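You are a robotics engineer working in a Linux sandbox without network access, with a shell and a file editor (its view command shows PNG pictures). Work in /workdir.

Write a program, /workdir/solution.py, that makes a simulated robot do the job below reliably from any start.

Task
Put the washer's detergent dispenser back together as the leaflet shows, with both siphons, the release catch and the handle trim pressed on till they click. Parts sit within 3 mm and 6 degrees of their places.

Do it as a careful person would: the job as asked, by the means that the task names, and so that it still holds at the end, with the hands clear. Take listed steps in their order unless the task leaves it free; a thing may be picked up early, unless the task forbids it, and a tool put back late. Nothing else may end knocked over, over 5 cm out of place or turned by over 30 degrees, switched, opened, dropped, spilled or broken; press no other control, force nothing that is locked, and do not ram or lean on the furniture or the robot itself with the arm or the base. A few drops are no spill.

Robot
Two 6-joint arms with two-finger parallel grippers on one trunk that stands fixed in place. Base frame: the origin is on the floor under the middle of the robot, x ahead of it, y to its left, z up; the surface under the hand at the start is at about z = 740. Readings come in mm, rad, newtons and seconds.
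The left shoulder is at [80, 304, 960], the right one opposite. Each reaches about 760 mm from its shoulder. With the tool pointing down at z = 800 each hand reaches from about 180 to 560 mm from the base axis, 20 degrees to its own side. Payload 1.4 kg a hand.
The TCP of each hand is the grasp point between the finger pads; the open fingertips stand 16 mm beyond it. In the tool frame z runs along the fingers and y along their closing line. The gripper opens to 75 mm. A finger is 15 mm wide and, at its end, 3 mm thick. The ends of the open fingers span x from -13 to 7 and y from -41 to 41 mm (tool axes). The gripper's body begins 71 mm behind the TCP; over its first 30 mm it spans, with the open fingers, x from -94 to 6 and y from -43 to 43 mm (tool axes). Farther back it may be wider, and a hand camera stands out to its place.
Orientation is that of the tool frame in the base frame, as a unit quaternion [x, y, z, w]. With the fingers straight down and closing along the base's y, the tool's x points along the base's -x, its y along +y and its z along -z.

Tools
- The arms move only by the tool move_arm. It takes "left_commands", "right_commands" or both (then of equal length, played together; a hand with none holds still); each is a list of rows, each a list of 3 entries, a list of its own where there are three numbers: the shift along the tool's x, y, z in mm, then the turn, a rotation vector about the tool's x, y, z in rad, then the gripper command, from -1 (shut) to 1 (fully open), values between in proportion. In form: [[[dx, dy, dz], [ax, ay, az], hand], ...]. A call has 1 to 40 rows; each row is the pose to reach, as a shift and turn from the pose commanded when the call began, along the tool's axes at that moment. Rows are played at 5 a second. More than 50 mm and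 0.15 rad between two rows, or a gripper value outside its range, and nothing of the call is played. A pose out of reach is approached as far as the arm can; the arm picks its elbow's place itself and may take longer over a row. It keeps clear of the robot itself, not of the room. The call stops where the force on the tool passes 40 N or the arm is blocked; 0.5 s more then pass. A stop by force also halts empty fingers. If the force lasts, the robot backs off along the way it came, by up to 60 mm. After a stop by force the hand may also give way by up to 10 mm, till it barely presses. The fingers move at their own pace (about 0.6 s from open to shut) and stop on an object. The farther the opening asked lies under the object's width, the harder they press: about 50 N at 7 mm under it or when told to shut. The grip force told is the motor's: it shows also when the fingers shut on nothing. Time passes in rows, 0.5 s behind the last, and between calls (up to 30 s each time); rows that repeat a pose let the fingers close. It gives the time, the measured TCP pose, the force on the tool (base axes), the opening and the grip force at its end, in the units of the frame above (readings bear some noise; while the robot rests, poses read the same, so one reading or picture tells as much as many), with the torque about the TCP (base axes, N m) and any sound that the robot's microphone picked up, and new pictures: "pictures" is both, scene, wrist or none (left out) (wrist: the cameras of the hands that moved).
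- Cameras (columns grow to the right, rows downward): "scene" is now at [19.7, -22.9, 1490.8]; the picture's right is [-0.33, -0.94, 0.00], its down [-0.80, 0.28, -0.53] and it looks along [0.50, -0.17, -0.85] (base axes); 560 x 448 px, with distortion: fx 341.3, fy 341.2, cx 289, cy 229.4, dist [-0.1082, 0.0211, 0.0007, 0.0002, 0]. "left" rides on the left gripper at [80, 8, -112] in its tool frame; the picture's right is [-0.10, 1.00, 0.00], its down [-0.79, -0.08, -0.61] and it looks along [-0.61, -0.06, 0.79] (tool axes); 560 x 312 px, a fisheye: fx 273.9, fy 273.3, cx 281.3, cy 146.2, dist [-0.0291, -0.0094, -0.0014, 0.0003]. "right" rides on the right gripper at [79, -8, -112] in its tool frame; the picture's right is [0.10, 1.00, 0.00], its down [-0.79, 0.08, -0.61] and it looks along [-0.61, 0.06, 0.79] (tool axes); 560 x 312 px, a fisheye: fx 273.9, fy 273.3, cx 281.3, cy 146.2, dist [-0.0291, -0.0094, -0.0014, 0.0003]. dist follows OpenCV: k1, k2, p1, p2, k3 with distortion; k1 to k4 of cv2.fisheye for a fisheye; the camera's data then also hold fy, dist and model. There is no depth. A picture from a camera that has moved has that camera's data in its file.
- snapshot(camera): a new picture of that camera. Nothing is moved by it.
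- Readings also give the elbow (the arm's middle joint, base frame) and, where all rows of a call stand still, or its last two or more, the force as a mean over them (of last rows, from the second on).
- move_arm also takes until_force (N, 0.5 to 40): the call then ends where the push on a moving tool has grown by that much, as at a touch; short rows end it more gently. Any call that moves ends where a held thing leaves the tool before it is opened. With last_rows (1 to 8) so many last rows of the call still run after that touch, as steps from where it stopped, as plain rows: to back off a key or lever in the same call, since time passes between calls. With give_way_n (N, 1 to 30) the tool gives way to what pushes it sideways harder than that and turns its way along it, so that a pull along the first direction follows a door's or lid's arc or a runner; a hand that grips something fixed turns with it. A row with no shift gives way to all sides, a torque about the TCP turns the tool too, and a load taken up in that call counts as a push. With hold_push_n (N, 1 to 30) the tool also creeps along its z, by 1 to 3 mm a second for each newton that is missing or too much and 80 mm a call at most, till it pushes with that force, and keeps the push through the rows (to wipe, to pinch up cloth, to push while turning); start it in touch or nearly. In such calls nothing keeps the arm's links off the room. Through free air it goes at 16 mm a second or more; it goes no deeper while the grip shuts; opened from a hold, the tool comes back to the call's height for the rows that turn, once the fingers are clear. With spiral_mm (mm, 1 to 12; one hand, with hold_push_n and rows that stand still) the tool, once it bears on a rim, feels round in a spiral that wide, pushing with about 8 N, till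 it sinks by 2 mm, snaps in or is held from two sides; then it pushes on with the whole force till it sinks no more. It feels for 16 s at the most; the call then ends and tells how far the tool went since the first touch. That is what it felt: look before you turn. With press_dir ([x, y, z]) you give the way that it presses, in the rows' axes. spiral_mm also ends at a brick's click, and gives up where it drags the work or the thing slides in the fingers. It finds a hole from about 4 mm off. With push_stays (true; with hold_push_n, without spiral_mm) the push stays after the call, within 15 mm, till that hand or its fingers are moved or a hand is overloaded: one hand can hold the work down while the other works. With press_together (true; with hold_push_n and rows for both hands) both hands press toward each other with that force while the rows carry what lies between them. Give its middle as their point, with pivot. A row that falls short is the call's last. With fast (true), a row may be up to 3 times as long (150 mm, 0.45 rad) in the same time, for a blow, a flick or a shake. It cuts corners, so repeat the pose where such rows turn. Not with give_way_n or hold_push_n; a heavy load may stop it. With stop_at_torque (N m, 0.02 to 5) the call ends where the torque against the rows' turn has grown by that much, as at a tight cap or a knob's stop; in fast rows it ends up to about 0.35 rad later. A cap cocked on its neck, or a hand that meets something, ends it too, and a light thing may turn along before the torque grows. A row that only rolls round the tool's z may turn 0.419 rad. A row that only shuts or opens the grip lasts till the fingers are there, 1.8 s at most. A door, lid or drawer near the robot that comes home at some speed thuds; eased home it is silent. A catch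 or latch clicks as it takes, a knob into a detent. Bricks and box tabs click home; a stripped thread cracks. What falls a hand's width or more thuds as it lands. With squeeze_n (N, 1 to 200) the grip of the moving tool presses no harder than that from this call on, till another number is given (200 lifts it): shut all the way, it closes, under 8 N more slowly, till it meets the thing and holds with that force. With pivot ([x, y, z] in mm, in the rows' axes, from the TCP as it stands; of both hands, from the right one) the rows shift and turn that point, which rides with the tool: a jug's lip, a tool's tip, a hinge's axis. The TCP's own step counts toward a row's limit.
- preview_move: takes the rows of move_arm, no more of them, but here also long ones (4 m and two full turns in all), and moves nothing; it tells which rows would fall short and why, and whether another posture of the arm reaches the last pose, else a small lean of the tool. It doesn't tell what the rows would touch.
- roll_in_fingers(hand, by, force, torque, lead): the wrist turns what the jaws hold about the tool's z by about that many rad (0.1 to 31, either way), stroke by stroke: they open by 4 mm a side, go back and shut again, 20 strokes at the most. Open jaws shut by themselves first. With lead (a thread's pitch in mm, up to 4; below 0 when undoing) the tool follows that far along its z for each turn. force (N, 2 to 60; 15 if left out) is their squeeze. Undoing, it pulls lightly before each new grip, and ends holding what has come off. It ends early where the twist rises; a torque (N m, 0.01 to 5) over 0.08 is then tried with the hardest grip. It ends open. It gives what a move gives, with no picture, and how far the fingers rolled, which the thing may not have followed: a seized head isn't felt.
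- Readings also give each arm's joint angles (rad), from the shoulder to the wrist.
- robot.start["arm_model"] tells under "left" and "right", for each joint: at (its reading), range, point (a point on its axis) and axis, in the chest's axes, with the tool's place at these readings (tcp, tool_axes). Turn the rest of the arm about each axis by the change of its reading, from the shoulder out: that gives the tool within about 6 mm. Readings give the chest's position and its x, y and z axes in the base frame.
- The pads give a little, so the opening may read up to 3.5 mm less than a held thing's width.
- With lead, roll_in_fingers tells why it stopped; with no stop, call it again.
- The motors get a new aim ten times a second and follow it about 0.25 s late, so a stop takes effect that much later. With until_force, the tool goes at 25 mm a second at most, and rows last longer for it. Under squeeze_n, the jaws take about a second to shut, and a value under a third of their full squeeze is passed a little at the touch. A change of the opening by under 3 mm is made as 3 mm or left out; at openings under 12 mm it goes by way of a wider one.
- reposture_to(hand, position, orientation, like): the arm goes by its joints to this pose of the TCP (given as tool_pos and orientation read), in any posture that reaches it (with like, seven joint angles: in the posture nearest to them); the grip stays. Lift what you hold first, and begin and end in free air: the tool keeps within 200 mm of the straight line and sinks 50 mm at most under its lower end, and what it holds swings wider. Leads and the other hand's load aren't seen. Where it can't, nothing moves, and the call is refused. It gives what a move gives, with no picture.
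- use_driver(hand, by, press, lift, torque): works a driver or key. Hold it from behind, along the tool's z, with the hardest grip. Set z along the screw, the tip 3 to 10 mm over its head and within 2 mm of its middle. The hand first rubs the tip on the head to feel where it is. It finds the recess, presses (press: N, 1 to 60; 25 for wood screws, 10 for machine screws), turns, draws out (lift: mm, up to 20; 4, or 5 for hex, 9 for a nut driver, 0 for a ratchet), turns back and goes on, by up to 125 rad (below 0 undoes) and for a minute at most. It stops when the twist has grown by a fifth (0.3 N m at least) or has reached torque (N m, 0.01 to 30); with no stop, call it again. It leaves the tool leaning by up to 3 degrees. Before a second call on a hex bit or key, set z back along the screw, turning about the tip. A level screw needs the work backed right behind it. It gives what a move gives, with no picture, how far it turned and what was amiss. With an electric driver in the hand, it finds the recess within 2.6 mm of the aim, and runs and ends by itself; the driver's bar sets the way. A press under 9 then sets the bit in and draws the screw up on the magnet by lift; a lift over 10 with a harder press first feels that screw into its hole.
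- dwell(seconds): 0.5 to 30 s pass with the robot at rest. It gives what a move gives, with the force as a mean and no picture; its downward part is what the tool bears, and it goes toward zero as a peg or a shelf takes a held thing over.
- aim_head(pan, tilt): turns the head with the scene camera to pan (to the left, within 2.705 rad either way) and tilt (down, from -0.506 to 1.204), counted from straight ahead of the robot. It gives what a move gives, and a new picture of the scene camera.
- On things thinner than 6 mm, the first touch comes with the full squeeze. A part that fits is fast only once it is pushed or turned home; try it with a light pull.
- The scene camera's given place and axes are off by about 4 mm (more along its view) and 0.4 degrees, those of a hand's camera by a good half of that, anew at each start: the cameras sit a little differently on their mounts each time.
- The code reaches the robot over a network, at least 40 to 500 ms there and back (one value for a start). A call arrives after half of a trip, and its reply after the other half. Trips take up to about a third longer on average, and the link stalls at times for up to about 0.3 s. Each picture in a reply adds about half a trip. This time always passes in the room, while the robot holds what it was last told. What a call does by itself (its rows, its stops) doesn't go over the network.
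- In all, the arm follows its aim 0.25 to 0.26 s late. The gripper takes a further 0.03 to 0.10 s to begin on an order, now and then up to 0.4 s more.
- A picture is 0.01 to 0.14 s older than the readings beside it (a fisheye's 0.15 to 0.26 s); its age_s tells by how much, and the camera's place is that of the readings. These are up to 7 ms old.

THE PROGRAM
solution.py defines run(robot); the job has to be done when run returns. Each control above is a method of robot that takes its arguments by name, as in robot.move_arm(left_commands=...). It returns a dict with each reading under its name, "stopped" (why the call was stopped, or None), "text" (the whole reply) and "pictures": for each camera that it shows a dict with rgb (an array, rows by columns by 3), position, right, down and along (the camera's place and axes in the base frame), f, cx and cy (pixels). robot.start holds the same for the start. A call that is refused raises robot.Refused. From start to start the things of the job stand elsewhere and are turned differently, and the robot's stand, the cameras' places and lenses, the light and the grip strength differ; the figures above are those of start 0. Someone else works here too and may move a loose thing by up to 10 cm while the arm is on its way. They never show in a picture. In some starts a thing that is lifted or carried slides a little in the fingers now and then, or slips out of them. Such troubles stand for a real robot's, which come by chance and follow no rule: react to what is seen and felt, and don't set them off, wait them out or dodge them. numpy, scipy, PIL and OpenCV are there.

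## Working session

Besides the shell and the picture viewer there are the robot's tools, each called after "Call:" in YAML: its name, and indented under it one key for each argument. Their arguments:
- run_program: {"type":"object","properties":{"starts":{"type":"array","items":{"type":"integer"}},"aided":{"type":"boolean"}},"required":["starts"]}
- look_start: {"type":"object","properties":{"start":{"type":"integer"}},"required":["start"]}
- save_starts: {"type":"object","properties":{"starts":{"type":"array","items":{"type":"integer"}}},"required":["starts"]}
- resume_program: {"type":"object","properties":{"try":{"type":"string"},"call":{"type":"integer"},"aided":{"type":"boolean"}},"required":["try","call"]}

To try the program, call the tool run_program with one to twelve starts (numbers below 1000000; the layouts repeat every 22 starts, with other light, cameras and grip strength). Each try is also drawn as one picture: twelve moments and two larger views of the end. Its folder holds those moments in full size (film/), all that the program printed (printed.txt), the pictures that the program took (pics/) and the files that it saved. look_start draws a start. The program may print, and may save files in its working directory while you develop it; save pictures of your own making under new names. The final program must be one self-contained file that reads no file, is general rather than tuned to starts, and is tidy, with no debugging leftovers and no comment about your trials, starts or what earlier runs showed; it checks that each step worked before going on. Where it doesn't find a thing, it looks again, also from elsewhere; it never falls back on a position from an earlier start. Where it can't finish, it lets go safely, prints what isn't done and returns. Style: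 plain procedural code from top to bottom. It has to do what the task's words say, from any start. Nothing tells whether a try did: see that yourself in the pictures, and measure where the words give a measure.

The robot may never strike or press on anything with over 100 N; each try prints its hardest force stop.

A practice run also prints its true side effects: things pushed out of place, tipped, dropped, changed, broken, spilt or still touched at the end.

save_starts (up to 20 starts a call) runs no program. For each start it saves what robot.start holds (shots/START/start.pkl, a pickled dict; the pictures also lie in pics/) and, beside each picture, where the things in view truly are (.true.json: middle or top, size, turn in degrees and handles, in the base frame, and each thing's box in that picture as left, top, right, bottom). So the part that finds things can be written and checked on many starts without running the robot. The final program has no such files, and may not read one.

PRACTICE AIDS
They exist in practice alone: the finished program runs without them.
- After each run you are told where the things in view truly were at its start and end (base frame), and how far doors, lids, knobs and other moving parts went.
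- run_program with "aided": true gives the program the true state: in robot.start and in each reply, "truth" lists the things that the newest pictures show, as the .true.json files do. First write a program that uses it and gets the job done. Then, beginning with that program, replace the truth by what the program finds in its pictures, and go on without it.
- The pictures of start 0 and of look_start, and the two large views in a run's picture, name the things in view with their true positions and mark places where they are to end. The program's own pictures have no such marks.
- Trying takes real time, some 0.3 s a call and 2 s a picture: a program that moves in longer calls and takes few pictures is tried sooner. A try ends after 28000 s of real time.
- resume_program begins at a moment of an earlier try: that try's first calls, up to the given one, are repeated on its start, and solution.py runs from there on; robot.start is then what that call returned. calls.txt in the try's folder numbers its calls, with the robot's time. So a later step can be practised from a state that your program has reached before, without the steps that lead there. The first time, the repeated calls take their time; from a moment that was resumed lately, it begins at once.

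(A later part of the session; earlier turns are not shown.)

Call:
run_program:
  starts: [462,463,466,470,471,473,474,476,478,480,481,483]
  aided: false

```text
start 462: the program ran to its end; ended at 1335 s after 427 calls; force stops 0; side effects: none; picture: runs/063_start462/film.png
truly, at the start (base frame, mm): detergent dispenser middle [550.0, -244.0, 768.0], turned -140.0 degrees; gel flap middle [689.0, 73.0, 779.0], turned -95.0 degrees; bleach baffle middle [679.0, -26.0, 779.0], turned -95.0 degrees; softener cover middle [267.0, -254.0, 753.0], turned -50.0 degrees; front panel middle [414.0, -39.0, 776.0], turned -84.0 degrees; blue siphon middle [322.0, -203.0, 749.0], turned -49.0 degrees; green siphon middle [482.0, -485.0, 749.0], turned 57.0 degrees; release catch middle [352.0, -275.0, 751.0], turned -170.0 degrees; handle trim middle [371.0, -366.0, 747.0], turned 52.0 degrees; drying mat middle [543.0, -237.0, 741.0], turned -140.0 degrees
truly, at the end (base frame, mm): detergent dispenser middle [522.0, -279.0, 768.0], turned -160.0 degrees; gel flap middle [579.0, -306.0, 779.0], turned -160.0 degrees; bleach baffle middle [474.0, -309.0, 779.0], turned -160.0 degrees; softener cover middle [529.0, -329.0, 800.0], turned -161.0 degrees; front panel middle [489.0, -187.0, 781.0], turned -160.0 degrees; blue siphon middle [529.0, -332.0, 768.0], turned 106.0 degrees; green siphon middle [489.0, -350.0, 768.0], turned 35.0 degrees; release catch middle [591.0, -340.0, 794.0], turned 20.0 degrees; handle trim middle [487.0, -180.0, 818.0], turned -161.0 degrees
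All parts are fitted.

start 463: the program ran to its end; ended at 953 s after 282 calls; force stops 0; side effects: none; picture: runs/063_start463/film.png
truly, at the start (base frame, mm): detergent dispenser middle [655.0, 49.0, 768.0], turned -85.0 degrees; gel flap middle [526.0, 383.0, 779.0], turned -81.0 degrees; bleach baffle middle [541.0, 284.0, 779.0], turned -81.0 degrees; softener cover middle [610.0, -133.0, 753.0], turned 107.0 degrees; front panel middle [672.0, 364.0, 781.0], turned -161.0 degrees; blue siphon middle [459.0, 174.0, 749.0], turned 150.0 degrees; green siphon middle [499.0, -248.0, 749.0], turned -127.0 degrees; release catch middle [484.0, 32.0, 751.0], turned 166.0 degrees; handle trim middle [382.0, 71.0, 747.0], turned 121.0 degrees; drying mat middle [645.0, 48.0, 741.0], turned -85.0 degrees; slotted rest middle [573.0, 340.0, 750.0], turned -81.0 degrees
truly, at the end (base frame, mm): detergent dispenser middle [367.0, 205.0, 765.0], turned -161.0 degrees; gel flap middle [526.0, 383.0, 779.0], turned -81.0 degrees; bleach baffle middle [541.0, 284.0, 779.0], turned -81.0 degrees; softener cover middle [610.0, -133.0, 753.0], turned 107.0 degrees; front panel middle [672.0, 364.0, 781.0], turned -161.0 degrees; blue siphon middle [377.0, 136.0, 763.0], turned 67.0 degrees; green siphon middle [333.0, 134.0, 765.0], turned 6.0 degrees; release catch middle [484.0, 32.0, 751.0], turned 166.0 degrees; handle trim middle [389.0, 446.0, 747.0], turned -91.0 degrees
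Not fitted: blue siphon, softener cover, release catch, gel flap, bleach baffle, front panel, handle trim

start 466: the program ran to its end; ended at 1016 s after 330 calls; force stops 0; side effects: none; picture: runs/063_start466/film.png
truly, at the start (base frame, mm): detergent dispenser middle [582.0, -5.0, 768.0], turned -84.0 degrees; gel flap middle [433.0, 278.0, 779.0], turned -82.0 degrees; bleach baffle middle [447.0, 179.0, 779.0], turned -82.0 degrees; softener cover middle [639.0, -287.0, 753.0], turned 117.0 degrees; front panel middle [597.0, 282.0, 780.0], turned 24.0 degrees; blue siphon middle [436.0, -276.0, 749.0], turned -160.0 degrees; green siphon middle [511.0, -207.0, 749.0], turned 104.0 degrees; release catch middle [402.0, 86.0, 751.0], turned 24.0 degrees; handle trim middle [407.0, -167.0, 747.0], turned -101.0 degrees; slotted rest middle [480.0, 234.0, 750.0], turned -82.0 degrees; drying mat middle [572.0, -6.0, 741.0], turned -84.0 degrees
truly, at the end (base frame, mm): detergent dispenser middle [375.0, -78.0, 767.0], turned -20.0 degrees; gel flap middle [349.0, -21.0, 778.0], turned -20.0 degrees; bleach baffle middle [432.0, -86.0, 779.0], turned -20.0 degrees; softener cover middle [402.0, -35.0, 799.0], turned 160.0 degrees; front panel middle [342.0, -170.0, 779.0], turned -20.0 degrees; green siphon middle [446.0, -44.0, 767.0], turned -32.0 degrees; release catch middle [361.0, 13.0, 793.0], turned -20.0 degrees; handle trim middle [339.0, -177.0, 816.0], turned 161.0 degrees; slotted rest middle [479.0, 234.0, 750.0], turned -82.0 degrees
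All parts are fitted.

start 470: the program ran to its end; ended at 1054 s after 319 calls; force stops 0; side effects: none; picture: runs/063_start470/film.png
truly, at the start (base frame, mm): detergent dispenser middle [567.0, 33.0, 768.0], turned -97.0 degrees; gel flap middle [427.0, 368.0, 779.0], turned -119.0 degrees; bleach baffle middle [378.0, 281.0, 779.0], turned -119.0 degrees; softener cover middle [320.0, -190.0, 753.0], turned -114.0 degrees; front panel middle [490.0, 378.0, 782.0], turned -109.0 degrees; blue siphon middle [560.0, -231.0, 749.0], turned 8.0 degrees; green siphon middle [488.0, -316.0, 749.0], turned 115.0 degrees; release catch middle [397.0, 50.0, 751.0], turned -164.0 degrees; handle trim middle [538.0, -137.0, 747.0], turned 167.0 degrees; slotted rest middle [438.0, 305.0, 750.0], turned -119.0 degrees; drying mat middle [557.0, 34.0, 741.0], turned -97.0 degrees
truly, at the end (base frame, mm): detergent dispenser middle [371.0, 1.0, 767.0], turned -160.0 degrees; gel flap middle [428.0, -27.0, 779.0], turned -160.0 degrees; bleach baffle middle [323.0, -30.0, 778.0], turned -160.0 degrees; softener cover middle [377.0, -48.0, 799.0], turned 20.0 degrees; front panel middle [338.0, 93.0, 779.0], turned -160.0 degrees; green siphon middle [339.0, -71.0, 766.0], turned -179.0 degrees; release catch middle [440.0, -60.0, 794.0], turned -161.0 degrees; handle trim middle [335.0, 100.0, 816.0], turned -160.0 degrees; slotted rest middle [437.0, 305.0, 750.0], turned -119.0 degrees
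All parts are fitted.

start 471: the program ran to its end; ended at 1091 s after 366 calls; force stops 0; side effects: none; picture: runs/063_start471/film.png
truly, at the start (base frame, mm): detergent dispenser middle [639.0, -108.0, 768.0], turned -88.0 degrees; gel flap middle [474.0, 176.0, 779.0], turned -79.0 degrees; bleach baffle middle [494.0, 78.0, 779.0], turned -79.0 degrees; softener cover middle [518.0, -450.0, 753.0], turned 141.0 degrees; front panel middle [646.0, 181.0, 780.0], turned -162.0 degrees; blue siphon middle [626.0, -303.0, 749.0], turned -135.0 degrees; green siphon middle [464.0, -211.0, 749.0], turned 138.0 degrees; release catch middle [375.0, -300.0, 751.0], turned -136.0 degrees; handle trim middle [422.0, -87.0, 747.0], turned -168.0 degrees; slotted rest middle [523.0, 135.0, 750.0], turned -79.0 degrees; drying mat middle [629.0, -108.0, 741.0], turned -88.0 degrees
truly, at the end (base frame, mm): detergent dispenser middle [402.0, -85.0, 767.0], turned -140.0 degrees; gel flap middle [464.0, -92.0, 779.0], turned -140.0 degrees; bleach baffle middle [367.0, -129.0, 778.0], turned 40.0 degrees; softener cover middle [424.0, -130.0, 799.0], turned -140.0 degrees; front panel middle [339.0, -10.0, 778.0], turned -140.0 degrees; green siphon middle [395.0, -163.0, 767.0], turned -143.0 degrees; release catch middle [487.0, -119.0, 794.0], turned 41.0 degrees; handle trim middle [334.0, -4.0, 814.0], turned -141.0 degrees
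All parts are fitted.

start 473: the program ran to its end; ended at 1178 s after 385 calls; force stops 0; side effects: none; picture: runs/063_start473/film.png
truly, at the start (base frame, mm): detergent dispenser middle [616.0, 58.0, 768.0], turned -102.0 degrees; gel flap middle [501.0, 400.0, 779.0], turned -81.0 degrees; bleach baffle middle [516.0, 302.0, 779.0], turned -81.0 degrees; softener cover middle [722.0, -229.0, 753.0], turned -109.0 degrees; front panel middle [346.0, 284.0, 776.0], turned -82.0 degrees; blue siphon middle [397.0, 75.0, 749.0], turned 164.0 degrees; green siphon middle [387.0, 155.0, 749.0], turned -9.0 degrees; release catch middle [410.0, -11.0, 751.0], turned -128.0 degrees; handle trim middle [563.0, -149.0, 747.0], turned -155.0 degrees; slotted rest middle [548.0, 357.0, 750.0], turned -81.0 degrees; drying mat middle [607.0, 60.0, 741.0], turned -102.0 degrees
truly, at the end (base frame, mm): detergent dispenser middle [368.0, -43.0, 765.0], turned -160.0 degrees; gel flap middle [425.0, -71.0, 776.0], turned -160.0 degrees; bleach baffle middle [319.0, -73.0, 776.0], turned -161.0 degrees; softener cover middle [373.0, -92.0, 797.0], turned 20.0 degrees; front panel middle [335.0, 49.0, 778.0], turned -160.0 degrees; green siphon middle [335.0, -114.0, 765.0], turned 81.0 degrees; release catch middle [437.0, -104.0, 791.0], turned -160.0 degrees; handle trim middle [332.0, 56.0, 815.0], turned -161.0 degrees; slotted rest middle [547.0, 357.0, 750.0], turned -81.0 degrees
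All parts are fitted.

start 474: the program ran to its end; ended at 1255 s after 366 calls; force stops 0; side effects: none; picture: runs/063_start474/film.png
truly, at the start (base frame, mm): detergent dispenser middle [303.0, 277.0, 765.0], turned -93.0 degrees; gel flap middle [389.0, 535.0, 779.0], turned -85.0 degrees; bleach baffle middle [398.0, 435.0, 779.0], turned -85.0 degrees; softener cover middle [355.0, 57.0, 753.0], turned -82.0 degrees; front panel middle [640.0, 479.0, 776.0], turned 92.0 degrees; blue siphon middle [523.0, -9.0, 749.0], turned 84.0 degrees; green siphon middle [504.0, 90.0, 749.0], turned -23.0 degrees; release catch middle [314.0, 156.0, 751.0], turned 56.0 degrees; handle trim middle [606.0, -16.0, 747.0], turned -144.0 degrees; drying mat middle [520.0, 250.0, 741.0], turned -90.0 degrees; slotted rest middle [433.0, 489.0, 750.0], turned -85.0 degrees
truly, at the end (base frame, mm): detergent dispenser middle [462.0, 240.0, 768.0], turned -180.0 degrees; gel flap middle [507.0, 194.0, 780.0], turned 180.0 degrees; bleach baffle middle [406.0, 227.0, 779.0], turned 0.0 degrees; softener cover middle [451.0, 191.0, 800.0], turned 0.0 degrees; front panel middle [462.0, 349.0, 779.0], turned 0.0 degrees; green siphon middle [407.0, 183.0, 768.0], turned -60.0 degrees; release catch middle [506.0, 159.0, 794.0], turned -179.0 degrees; handle trim middle [462.0, 343.0, 816.0], turned 0.0 degrees; slotted rest middle [433.0, 489.0, 750.0], turned -84.0 degrees
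All parts are fitted.

start 476: the program ran to its end; ended at 1707 s after 482 calls; force stops 0; side effects: none; picture: runs/063_start476/film.png
truly, at the start (base frame, mm): detergent dispenser middle [542.0, 242.0, 768.0], turned -88.0 degrees; gel flap middle [528.0, 570.0, 779.0], turned -124.0 degrees; bleach baffle middle [472.0, 487.0, 779.0], turned -124.0 degrees; softener cover middle [654.0, 10.0, 753.0], turned 53.0 degrees; front panel middle [307.0, 285.0, 776.0], turned -81.0 degrees; blue siphon middle [549.0, -13.0, 749.0], turned -159.0 degrees; green siphon middle [337.0, -99.0, 749.0], turned 13.0 degrees; release catch middle [711.0, -89.0, 751.0], turned 67.0 degrees; handle trim middle [477.0, 64.0, 747.0], turned 134.0 degrees; slotted rest middle [533.0, 506.0, 750.0], turned -124.0 degrees; drying mat middle [532.0, 242.0, 741.0], turned -88.0 degrees
truly, at the end (base frame, mm): detergent dispenser middle [460.0, 280.0, 768.0], turned 0.0 degrees; gel flap middle [416.0, 325.0, 779.0], turned 180.0 degrees; bleach baffle middle [515.0, 292.0, 779.0], turned 179.0 degrees; softener cover middle [471.0, 328.0, 800.0], turned 180.0 degrees; front panel middle [459.0, 183.0, 781.0], turned 0.0 degrees; green siphon middle [515.0, 336.0, 768.0], turned 21.0 degrees; release catch middle [416.0, 361.0, 794.0], turned -1.0 degrees; handle trim middle [459.0, 175.0, 818.0], turned 179.0 degrees; slotted rest middle [533.0, 506.0, 750.0], turned -124.0 degrees
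All parts are fitted.

start 478: the program ran to its end; ended at 1057 s after 317 calls; force stops 0; side effects: none; picture: runs/063_start478/film.png
truly, at the start (base frame, mm): detergent dispenser middle [587.0, -48.0, 768.0], turned -92.0 degrees; gel flap middle [511.0, 278.0, 779.0], turned -85.0 degrees; bleach baffle middle [519.0, 178.0, 779.0], turned -85.0 degrees; softener cover middle [349.0, -266.0, 753.0], turned 167.0 degrees; front panel middle [375.0, 274.0, 776.0], turned 136.0 degrees; blue siphon middle [367.0, -89.0, 749.0], turned 138.0 degrees; green siphon middle [557.0, -394.0, 749.0], turned 3.0 degrees; release catch middle [470.0, -325.0, 751.0], turned -53.0 degrees; handle trim middle [374.0, 9.0, 747.0], turned -111.0 degrees; slotted rest middle [555.0, 231.0, 750.0], turned -85.0 degrees; drying mat middle [577.0, -48.0, 741.0], turned -92.0 degrees
truly, at the end (base frame, mm): detergent dispenser middle [375.0, -7.0, 767.0], turned -161.0 degrees; gel flap middle [432.0, -36.0, 779.0], turned -161.0 degrees; bleach baffle middle [327.0, -37.0, 777.0], turned -161.0 degrees; softener cover middle [381.0, -57.0, 799.0], turned -160.0 degrees; front panel middle [343.0, 85.0, 779.0], turned -161.0 degrees; green siphon middle [342.0, -78.0, 766.0], turned 53.0 degrees; release catch middle [443.0, -69.0, 794.0], turned 20.0 degrees; handle trim middle [340.0, 92.0, 816.0], turned 19.0 degrees
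All parts are fitted.

start 480: the program ran to its end; ended at 1214 s after 415 calls; force stops 0; side effects: none; picture: runs/063_start480/film.png
truly, at the start (base frame, mm): detergent dispenser middle [450.0, 8.0, 767.0], turned -131.0 degrees; gel flap middle [732.0, 12.0, 779.0], turned -132.0 degrees; bleach baffle middle [666.0, -63.0, 779.0], turned -132.0 degrees; softener cover middle [203.0, -208.0, 753.0], turned -50.0 degrees; front panel middle [623.0, 118.0, 776.0], turned -79.0 degrees; blue siphon middle [317.0, -96.0, 749.0], turned -171.0 degrees; green siphon middle [390.0, -332.0, 749.0], turned 99.0 degrees; release catch middle [350.0, -420.0, 751.0], turned 41.0 degrees; handle trim middle [308.0, -234.0, 747.0], turned -128.0 degrees; drying mat middle [544.0, -191.0, 741.0], turned -135.0 degrees; leaflet middle [704.0, -413.0, 873.0], turned -147.0 degrees
truly, at the end (base frame, mm): detergent dispenser middle [430.0, -79.0, 767.0], turned -140.0 degrees; gel flap middle [493.0, -85.0, 780.0], turned -140.0 degrees; bleach baffle middle [396.0, -124.0, 779.0], turned -140.0 degrees; softener cover middle [453.0, -123.0, 800.0], turned -140.0 degrees; front panel middle [367.0, -4.0, 778.0], turned -140.0 degrees; green siphon middle [424.0, -158.0, 768.0], turned -123.0 degrees; release catch middle [516.0, -112.0, 795.0], turned -142.0 degrees; handle trim middle [362.0, 2.0, 814.0], turned -141.0 degrees
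All parts are fitted.

start 481: the program ran to its end; ended at 1000 s after 334 calls; force stops 0; side effects: none; picture: runs/063_start481/film.png
truly, at the start (base frame, mm): detergent dispenser middle [562.0, 73.0, 768.0], turned -93.0 degrees; gel flap middle [441.0, 411.0, 779.0], turned -105.0 degrees; bleach baffle middle [415.0, 314.0, 779.0], turned -105.0 degrees; softener cover middle [659.0, -216.0, 753.0], turned 72.0 degrees; front panel middle [490.0, 304.0, 782.0], turned 106.0 degrees; blue siphon middle [365.0, 202.0, 749.0], turned -162.0 degrees; green siphon middle [495.0, -242.0, 749.0], turned -5.0 degrees; release catch middle [297.0, -119.0, 751.0], turned -105.0 degrees; handle trim middle [506.0, -133.0, 747.0], turned -143.0 degrees; slotted rest middle [467.0, 352.0, 750.0], turned -105.0 degrees; drying mat middle [552.0, 74.0, 741.0], turned -93.0 degrees
truly, at the end (base frame, mm): detergent dispenser middle [400.0, 1.0, 767.0], turned -141.0 degrees; gel flap middle [462.0, -7.0, 780.0], turned 39.0 degrees; bleach baffle middle [364.0, -44.0, 778.0], turned 39.0 degrees; softener cover middle [422.0, -43.0, 800.0], turned -141.0 degrees; front panel middle [338.0, 76.0, 779.0], turned -141.0 degrees; green siphon middle [393.0, -78.0, 767.0], turned -30.0 degrees; release catch middle [485.0, -34.0, 795.0], turned 40.0 degrees; handle trim middle [332.0, 82.0, 816.0], turned -140.0 degrees; slotted rest middle [466.0, 352.0, 750.0], turned -104.0 degrees
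All parts are fitted.

start 483: the program ran to its end; ended at 906 s after 315 calls; force stops 0; side effects: none; picture: runs/063_start483/film.png
truly, at the start (base frame, mm): detergent dispenser middle [384.0, 303.0, 767.0], turned -144.0 degrees; gel flap middle [436.0, 599.0, 779.0], turned -91.0 degrees; bleach baffle middle [435.0, 499.0, 779.0], turned -91.0 degrees; softener cover middle [472.0, -66.0, 753.0], turned 146.0 degrees; front panel middle [643.0, 541.0, 776.0], turned -47.0 degrees; blue siphon middle [382.0, 100.0, 749.0], turned -43.0 degrees; green siphon middle [537.0, 100.0, 749.0], turned 77.0 degrees; release catch middle [559.0, 178.0, 751.0], turned -175.0 degrees; handle trim middle [627.0, -76.0, 747.0], turned -109.0 degrees; slotted rest middle [476.0, 548.0, 750.0], turned -91.0 degrees; drying mat middle [570.0, 300.0, 741.0], turned -90.0 degrees
truly, at the end (base frame, mm): detergent dispenser middle [383.0, 301.0, 767.0], turned -143.0 degrees; gel flap middle [445.0, 291.0, 779.0], turned -143.0 degrees; bleach baffle middle [345.0, 258.0, 778.0], turned -143.0 degrees; softener cover middle [403.0, 255.0, 799.0], turned -143.0 degrees; front panel middle [324.0, 379.0, 779.0], turned -143.0 degrees; green siphon middle [372.0, 223.0, 766.0], turned -167.0 degrees; release catch middle [467.0, 263.0, 794.0], turned 35.0 degrees; handle trim middle [320.0, 385.0, 815.0], turned -144.0 degrees; slotted rest middle [475.0, 548.0, 750.0], turned -91.0 degrees
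All parts are fitted.
```

```bash
cd /workdir && cmp solution.py tmp/final_v14.py; cat > tmp/end063.txt <<'E'
462 522 -279 768 -160 | 579 -306 779 -160 | 474 -309 779 -160 | 529 -329 800 -161 | 489 -187 781 -160 | 489 -350 768 35 | 591 -340 794 20 | 487 -180 818 -161
466 375 -78 767 -20 | 349 -21 778 -20 | 432 -86 779 -20 | 402 -35 799 160 | 342 -170 779 -20 | 446 -44 767 -32 | 361 13 793 -20 | 339 -177 816 161
470 371 1 767 -160 | 428 -27 779 -160 | 323 -30 778 -160 | 377 -48 799 20 | 338 93 779 -160 | 339 -71 766 -179 | 440 -60 794 -161 | 335 100 816 -160
471 402 -85 767 -140 | 464 -92 779 -140 | 367 -129 778 40 | 424 -130 799 -140 | 339 -10 778 -140 | 395 -163 767 -143 | 487 -119 794 41 | 334 -4 814 -141
473 368 -43 765 -160 | 425 -71 776 -160 | 319 -73 776 -161 | 373 -92 797 20 | 335 49 778 -160 | 335 -114 765 81 | 437 -104 791 -160 | 332 56 815 -161
474 462 240 768 -180 | 507 194 780 180 | 406 227 779 0 | 451 191 800 0 | 462 349 779 0 | 407 183 768 -60 | 506 159 794 -179 | 462 343 816 0
476 460 280 768 0 | 416 325 779 180 | 515 292 779 179 | 471 328 800 180 | 459 183 781 0 | 515 336 768 21 | 416 361 794 -1 | 459 175 818 179
478 375 -7 767 -161 | 432 -36 779 -161 | 327 -37 777 -161 | 381 -57 799 -160 | 343 85 779 -161 | 342 -78 766 53 | 443 -69 794 20 | 340 92 816 19
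480 430 -79 767 -140 | 493 -85 780 -140 | 396 -124 779 -140 | 453 -123 800 -140 | 367 -4 778 -140 | 424 -158 768 -123 | 516 -112 795 -142 | 362 2 814 -141
481 400 1 767 -141 | 462 -7 780 39 | 364 -44 778 39 | 422 -43 800 -141 | 338 76 779 -141 | 393 -78 767 -30 | 485 -34 795 40 | 332 82 816 -140
483 383 301 767 -143 | 445 291 779 -143 | 345 258 778 -143 | 403 255 799 -143 | 324 379 779 -143 | 372 223 766 -167 | 467 263 794 35 | 320 385 815 -144
E
python dev/chk.py tmp/end063.txt; ls runs/063_start463 runs/063_start463/pics | head -30; cat runs/063_start463/printed.txt
```

```text
462 worst 1.4 mm trim 1 deg cover tilt 0.0 [0.7 0.5 0.7 0.8 0.4 0.6 1.4]
466 worst 1.6 mm baffle 1 deg trim tilt 0.5 [0.8 1.6 0.9 0.8 0.7 0.5 1.3]
470 worst 1.5 mm baffle 1 deg catch tilt 0.8 [1.  1.5 0.8 0.9 1.2 0.4 1.3]
471 worst 1.4 mm trim 1 deg catch tilt 1.1 [1.  0.7 1.  1.  0.8 0.9 1.4]
473 worst 1.7 mm trim 1 deg baffle tilt 0.0 [0.8 1.1 1.5 0.8 0.4 0.6 1.7]
474 worst 11.9 mm panel 180 deg panel tilt 0.7 [ 1.6  1.4  0.7 11.9  1.1  1.1  1.5]
476 worst 1.4 mm trim 1 deg baffle tilt 0.0 [0.6 0.6 1.  0.5 0.6 0.6 1.4]
478 worst 1.3 mm flap 1 deg cover tilt 1.1 [1.3 0.8 0.9 0.6 0.8 0.4 1. ]
480 worst 1.5 mm baffle 2 deg catch tilt 1.4 [1.4 1.5 0.4 0.8 0.6 0.2 0.9]
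481 worst 1.8 mm flap 1 deg catch tilt 1.1 [1.8 1.5 1.  0.4 0.7 0.4 1.7]
483 worst 1.3 mm baffle 2 deg catch tilt 0.9 [0.7 1.3 0.4 0.9 0.9 0.9 0.9]
runs/063_start463:
calls.txt
film
film.png
pics
printed.txt
solution.py

runs/063_start463/pics:
000_left.json
000_left.png
000_right.json
000_right.png
000_scene.json
000_scene.png
004_scene.json
004_scene.png
005_left.json
005_left.png
009_left.json
009_left.png
010_left.json
010_left.png
012_left.json
012_left.png
014_left.json
014_left.png
015_left.json
015_left.png
017_left.json
Not fitted: blue siphon, softener cover, release catch, gel flap, bleach baffle, front panel, handle trim
```

View /workdir/runs/063_start474/film.png

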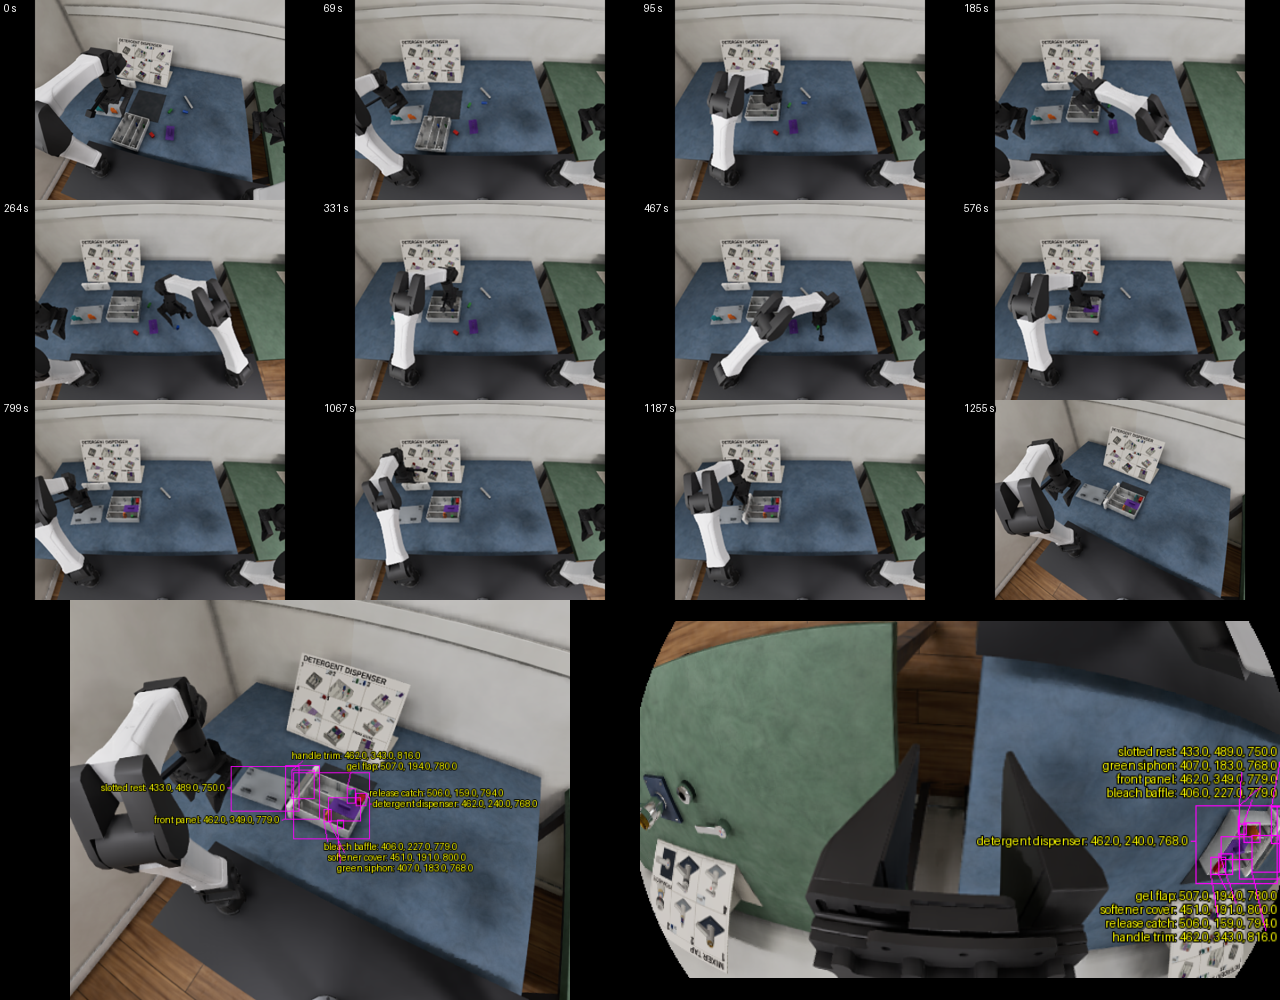

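View /workdir/runs/063_start463/film.png

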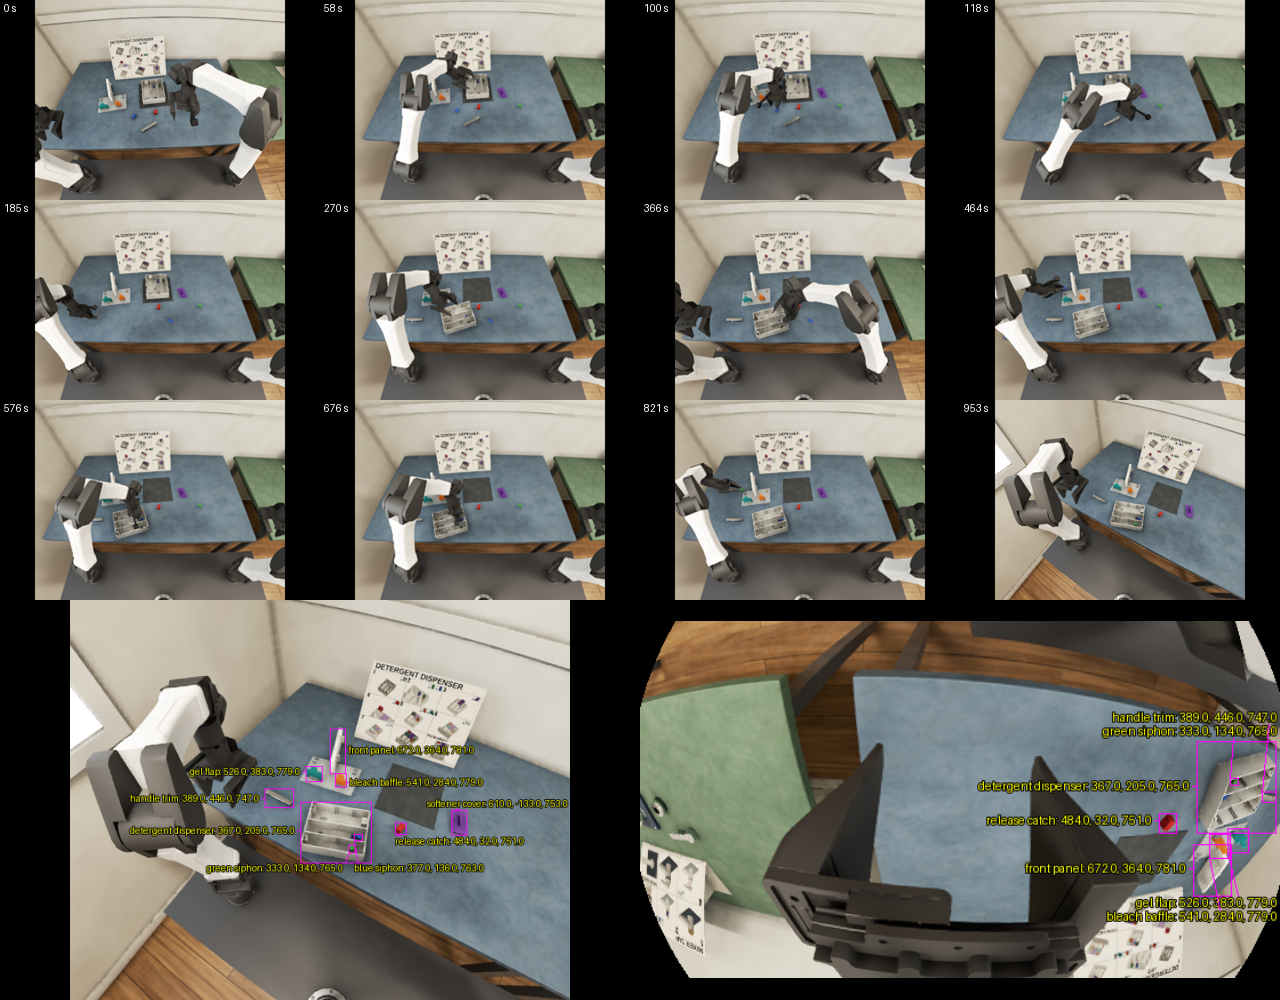

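```bash
cd /workdir; cat tmp/c1.py; python tmp/c1.py 063_start474 980 1255 | cut -c1-220 | head -120; ls runs/063_start474/pics | grep png | tail -50 | tr '\n' ' '
```

```text
import sys,pickle,glob; A=sys.argv; __name__='x'; exec(open('/workdir/dev/view.py').read())
d=glob.glob('/workdir/runs/%s*'%A[1])[0]; f=open(d+'/calls.pkl','rb'); calls=[]
while True:
    try: calls.append(pickle.load(f))
    except EOFError: break
np.set_printoptions(precision=2,suppress=True,linewidth=200)
for c in calls:
    if float(A[2])<=c['time']<=float(A[3]):
        q,m=joints_for(c['hand'],c['read']); qa,ma=joints_for(c['hand'],c['aim'])
        print('%.0f'%c['time'],c['hand'][0],c['read'][:3,3].round(1),'aim-read',(c['aim']-c['read'])[:3,3].round(1),'F',c['force'],'q',q,'m %.2f %.2f'%(m,ma))
320_left.png 321_left.png 324_left.png 325_left.png 327_left.png 328_left.png 331_scene.png 332_left.png 334_left.png 336_left.png 339_left.png 340_left.png 341_left.png 343_left.png 344_left.png 345_left.png 346_left.png 350_left.png 353_left.png 354_left.png 356_right.png 357_right.png 359_right.png 360_right.png 361_right.png 362_right.png 364_right.png 365_right.png 372_right.png 374_left.png 375_left.png 376_left.png 377_left.png 379_left.png 380_left.png 381_left.png 383_left.png 384_left.png 385_left.png 390_left.png 393_left.png 395_left.png 396_left.png 397_left.png 398_left.png 409_left.png 410_left.png 411_left.png 412_left.png 415_scene.png Traceback (most recent call last):
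  File "/workdir/tmp/c1.py", line 2, in <module>
    d=glob.glob('/workdir/runs/%s*'%A[1])[0]; f=open(d+'/calls.pkl','rb'); calls=[]
                                                ~~~~^^^^^^^^^^^^^^^^^^^^^
FileNotFoundError: [Errno 2] No such file or directory: '/workdir/runs/063_start474/calls.pkl'
```

```bash
cd /workdir && sed -n 80,188p src/p5_looking.py; sed -n 125,229p src/p8_skills.py
```

```text
    return view['pose'] @ T, fit, told


def lengthwise_evidence(view, T):
    """What speaks for the dispenser's place along its long walls: its end walls and the coloured parts in it."""
    T = inv(view['pose']) @ T
    point, pixel, normal, border, _ = outline(view, 'dispenser', T)
    ends, evidence = np.abs(np.abs(point[:, 1]) - 93.5) < 1.6, 0.0
    if ends.any():
        offset, weight = edge_offsets(view, 'dispenser', pixel[ends], normal[ends], border[ends], 1.5)
        evidence = np.sum((np.abs(offset) < 0.8) * np.clip(3 * weight, 0, 1)) / 300
    for name in seated.keys() & HUES.keys():
        top = SHAPE[name]['skin'][SHAPE[name]['skin'][:, 2] + PARTS[name][0][2] > 50][::5]
        pixel = project(view, apply(T @ seated[name], top))
        evidence += 0.5 * np.sum(sample(likeness(view, name), pixel) * in_picture(view, pixel)) / len(top) if len(top) else 0
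    return evidence


def see(view, name, reach=6.0, turns=(0,), loose=1.0, enough=0.5):
    """Looks for a thing that rests near its known place; notes the place and gives how well it fits."""
    set_screens(view, name)
    frame, sure = pose(middle_of(name)), (np.array((2.5, 2.5, 1.5)) * loose, (0.6 * loose, 0.6 * loose, 5))
    best = best_fit(view, name, [turned(places[name], Z * angle * DEG, middle_of(name)) for angle in turns], frame, reach, *sure)
    along = (inv(places[name]) @ best[0])[1, 3]
    if name == 'dispenser' and (abs(along) > 3 or (reach > 6 and best[1] < 0.9)):
        steps = [step for step in (0, -6, 6, -13, 13) if abs(step) < reach]
        found = [best] + [best_fit(view, name, [best[0] @ pose(Y * (step - along))], frame, 2, *sure) for step in steps]
        merits = [fit + lengthwise_evidence(view, T) - abs((inv(places[name]) @ T)[1, 3]) / (12 * reach) for T, fit, _ in found]
        best = found[np.argmax(merits)]
    T, fit, view['told'] = best
    if fit > enough:
        place(name, T)
    return fit


def see_load(view, in_full_sight=True, just_taken=False):
    """Measures how the held thing sits in the fingers, where it may have slid down or turned."""
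    state, now = hands[view['hand']], tool(view['hand'])
    name, grip, to_camera = state['load'], state['grip'], inv(state['camera'])
    set_screens(view, name)
    firm = spread((0.6, 0.5, 1.5), (0.5, 0.7, 0.5), inv(grip))
    T, fit, _ = refine(view, name, to_camera @ state['held'], to_camera @ grip, firm, (4, 3, 2, 2, 1.5))
    T = view['pose'] @ T
    for angles, wanted in (((0,), 0.9 if just_taken else 0.7), (range(-30, 31, 5), 0.55)):
        if fit < wanted and in_full_sight:
            guesses = [now @ pose(axes=turn(Y * angle * DEG)) @ grip for angle in angles]
            slid, better, _ = best_fit(view, name, guesses, now, 12, (1.5, 0.6, 3), (0.8, 1 + 2 * (len(angles) > 1), 0.8))
            shown = [outline(view, name, inv(view['pose']) @ guess)[3].sum() for guess in (T, slid)]
            rise = (apply(slid, SHAPE[name]['middle']) - apply(T, SHAPE[name]['middle']))[2]
            LOG('    slid? %.2f %.2f' % (fit, better), shown, fmt(inv(now) @ slid @ inv(grip)))  # DEV
            if better > 0.7 and better * min(shown[1] / max(shown[0], 1), 1) > fit + 0.1 and (just_taken or rise < 0.5 or fit < 0.35):
                LOG('    SLID')  # DEV
                T, fit, state['grip'] = slid, better, inv(now) @ slid
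    if fit > 0.45:
        state['held'] = inv(now) @ T
    place(name, now @ state['held'])
    view['load fit'] = fit  # DEV


def learn_drift(view, name, expected):
    """One step of a Kalman filter that learns the joints' errors from a landmark that has just been seen."""
    hand, own, T = view['hand'], OWN[name], places[name]
    state, seen = hands[hand], inv(view['pose']) @ T
    off = to_step(inv(landmarks.get(name, expected)) @ T)
    if name not in landmarks or (state['looks'] > 2 and (np.linalg.norm(off[:2]) > 9 or abs(off[5]) > 6 * DEG)):
        mat = 1.5 * (name == 'dispenser')
        landmarks[name] = pose((*expected[:2, 3], TABLE_Z + mat), turn(aligning(expected[:3, 2], Z)) @ expected[:3, :3])
        doubt[own], doubt[:, own] = 0, 0
        doubt[own, own] = inv(spread((15, 15, 0.5 + mat), (0.2 + mat / 4, 0.2 + mat / 4, 5)))

    def miss(change):
        camera = true_pose_at(hand, state['read'], state['drift'] + change[OWN[hand]]) @ state['camera']
        return to_step(inv(landmarks[name] @ to_pose(change[own])) @ camera @ seen)

    base = miss(np.zeros(30))
    rates = np.stack([(miss(nudge) - base) / 1e-4 for nudge in np.eye(30) * 1e-4], 1)
    noise = inv(view['told'] + spread(50, 20)) + inv(spread(1.5, 0.3))
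    gain = doubt @ rates.T @ inv(rates @ doubt @ rates.T + noise)
    change = -gain @ base
    doubt[:] -= gain @ rates @ doubt
    for side in hands:
        hands[side]['drift'] = hands[side]['drift'] + change[OWN[side]]
    for mark in landmarks:
        landmarks[mark] = landmarks[mark] @ to_pose(change[OWN[mark]])
    state['looks'] += 1
    view['pose'] = tool(hand) @ state['camera']
    place(name, view['pose'] @ seen)


def see_landmarks(view):
    """Learns from the dispenser and the slotted rest where they are near and in good sight.

    As long as little is known of the arm's errors, its camera may point some degrees off in any way.
    """
    eye = view['pose'][:3, 3]
    for name in ('dispenser', 'rest'):
        if name in places and np.linalg.norm(middle_of(name) - eye) < 340:
            expected = places[name]
            set_screens(view, name)
            if outline(view, name, inv(view['pose']) @ expected)[4] > 0.3:
                if hands[view['hand']]['looks'] < 3:
                    guesses = [turned(expected, (np.array(k) - 3) * 4 * DEG, eye) for k in np.ndindex(7, 7, 7)]
                    place(name, best_fit(view, name, guesses, pose(middle_of(name)), 22, 12, 3)[0])
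                if see(view, name, 14, (-4, 0, 4), 3, 0.75) > 0.75:
                    learn_drift(view, name, expected)
                else:
                    place(name, expected)



def look_from(robot, hand, T):
    hands[hand]['opening'] = 75.0
    view = travel(robot, hand, T)
    see_landmarks(view)
    return view


def calibrate(robot, hand):
    """Looks at the dispenser and the slotted rest from several postures to learn the errors of the arm's joints."""
    visited = []
    while hands[hand]['looks'] < 5 and len(visited) < 7:
        rest_is_near = 'rest' in places and np.linalg.norm(middle_of('rest') - arm_base(hand)) < 720
        name = 'rest' if len(visited) in (2, 3) and rest_is_near else 'dispenser'
        poses, _, cost = viewpoints(hand, middle_of(name), 220, [name, *PARTS])
        if not len(poses):
            visited.append(np.full(6, 9.0))
            continue
        joints = joints_for(hand, poses)[0]
        novelty = np.min([np.linalg.norm((joints - q) * (2, 2, 1, 1, 1.5, 0.7), axis=1) for q in visited], 0) if visited else 0
        k = np.argmin(cost - 1.5 * np.minimum(novelty, 1.3))
        visited.append(joints[k])
        look_from(robot, hand, poses[k])
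        LOG('calib', hand, name, hands[hand]['looks'], places[name][:3, 3], hands[hand]['drift'][:6] / DEG, hands[hand]['drift'][6:])  # DEV
        SHOW(VIEW, 'calib')  # DEV


def mouth_shows(view, name):
    """Whether the end of a part that faces the camera is the one with the hole; gives that and whether it was taken to be."""
    T, height = inv(view['pose']) @ places[name], SHAPE[name]['size'][2]
    end = height * (inv(T)[2, 3] > height / 2)
    spots = [(r * np.cos(a), r * np.sin(a), end) for a in np.arange(16) * np.pi / 8 for r in (1, 2.5, 3.5, 4.5, 5.2)]
    dark, middling, bright = np.percentile(sample(view['colour'].sum(2), project(view, apply(T, spots))), (8, 50, 92))
    LOG('mouth', name, end, '%.2f' % ((bright - dark) / middling))  # DEV
    return bright - dark > HOLLOW[name] * middling, end == 0


def recognise(view, name):
    """Finds a loose thing near its known place, however it lies; gives how well it fits and its pose."""
    if is_over_dispenser(name) or is_propped(name, places[name]):
        fit = see(view, name, 10, (-8, 0, 8), 4)
        if credible(view, name, fit, places[name])[0] > 0.62 and may_lie(name, places[name]):
            return fit, places[name]
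    middle, loose = middle_of(name), looseness(name)
    found = [credible(view, name, *locate(view, name, [middle], 25, [places[name][2, :3]]))]
    for half in (0, 180) if found[0][0] < 0.7 else ():  # clutter round the thing may lead the wide search astray
        guesses = [turned(places[name], Z * (half + angle) * DEG, middle) for angle in (-5, 0, 5)]
        T, fit, _ = best_fit(view, name, guesses, pose(middle), 12, (6, 6, 2 * loose), (0.8 * loose, 0.8 * loose, 5))
        found[0] = max(found[0], credible(view, name, fit * may_lie(name, T), T), key=lambda item: item[0])
    if found[0][0] < 0.85:
        spots = [middle] + [spot for spot in likely_spots(view, name)[:3] if np.linalg.norm(spot - middle) < 160]
        found.append(credible(view, name, *locate(view, name, spots[:1 if found[0][0] > 0.7 else 4], 30, RESTS[name])))
    fit, T = found[-1] if found[-1][0] > found[0][0] + 0.08 else found[0]
    if fit < 0.8 and name in HUES and len(colour_patch(view, name)):
        found.append(locate_propped(view, name))
    elif fit < 0.8 and name == 'front panel':
        askew, better, _ = best_fit(view, name, [T], pose(apply(T, SHAPE[name]['middle'])), 10, 8, 8)
        found.append((better - 0.1, askew))
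    return found[-1] if found[-1][0] > fit + 0.08 else (fit, T)


def inspect(robot, name, rounds=3):
    """Has a close look at how a loose thing lies; gives whether it was there."""
    hand = min(hands, key=lambda hand: np.linalg.norm(middle_of(name) - arm_base(hand)))
    calibrate(robot, hand)
    poses, sight, cost = viewpoints(hand, middle_of(name), 150 if SHAPE[name]['size'].max() < 150 else 215, [name])
    along = np.abs(sight @ places[name][:3, 2 if name in HOLLOW else 1])
    if name in HOLLOW or name in PLATES:
        cost += (10 if name in HOLLOW else 6) * np.clip(0.6 - along, 0, 1)
    elif name == 'front panel' and places[name][2, 2] > 0.9:
        cost += 6 * np.clip(along - 0.2, 0, 1)  # to see on which side its hooks are
    for _ in range(min(2, len(poses))):
        k = np.argmin(cost + 1.5 * sum(sight @ earlier > 0.85 for earlier in looked_along.setdefault(name, [])))
        looked_along[name].append(sight[k])
        view, before = look_from(robot, hand, poses[k]), places[name]
        fit, T = recognise(view, name)
        LOG('inspect', name, hand, '%.2f' % fit, apply(T, SHAPE[name]['middle']), T[2, :3])  # DEV
        if fit < 0.62:
            SHOW(view, 'unseen')  # DEV
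            continue
        place(name, T)
        SHOW(view, 'inspect')  # DEV
        if name == 'dispenser':
            see(view, name, 8, (0,), 2)
        if is_on_guide(name):
            return True
        if name in HOLLOW:
            hollow, expected = mouth_shows(view, name)
            if hollow != expected:
                place(name, T @ pose(Z * SHAPE[name]['size'][2], turn(X * np.pi)))
        if not is_over_dispenser(name) and not is_propped(name, T):
            settle(name)
        moved = np.linalg.norm(middle_of(name) - apply(before, SHAPE[name]['middle']))
        if rounds > 1 and (moved > 35 or abs(T[:3, 2] @ before[:3, 2]) < 0.87):
            looked_along[name].clear()
            return inspect(robot, name, rounds - 1)
        for other in all_but(name, 'leaflet', 'dispenser', 'rest', *seated):
            near = np.linalg.norm(middle_of(other) - middle_of(name)) < 60 + SHAPE[other]['size'].max() / 2
            if near and not is_over_dispenser(other) and not is_propped(other, places[other]):
                see(view, other, 14, (-5, 0, 5), 2, 0.7)
                settle(other)
        return True
    return False
```

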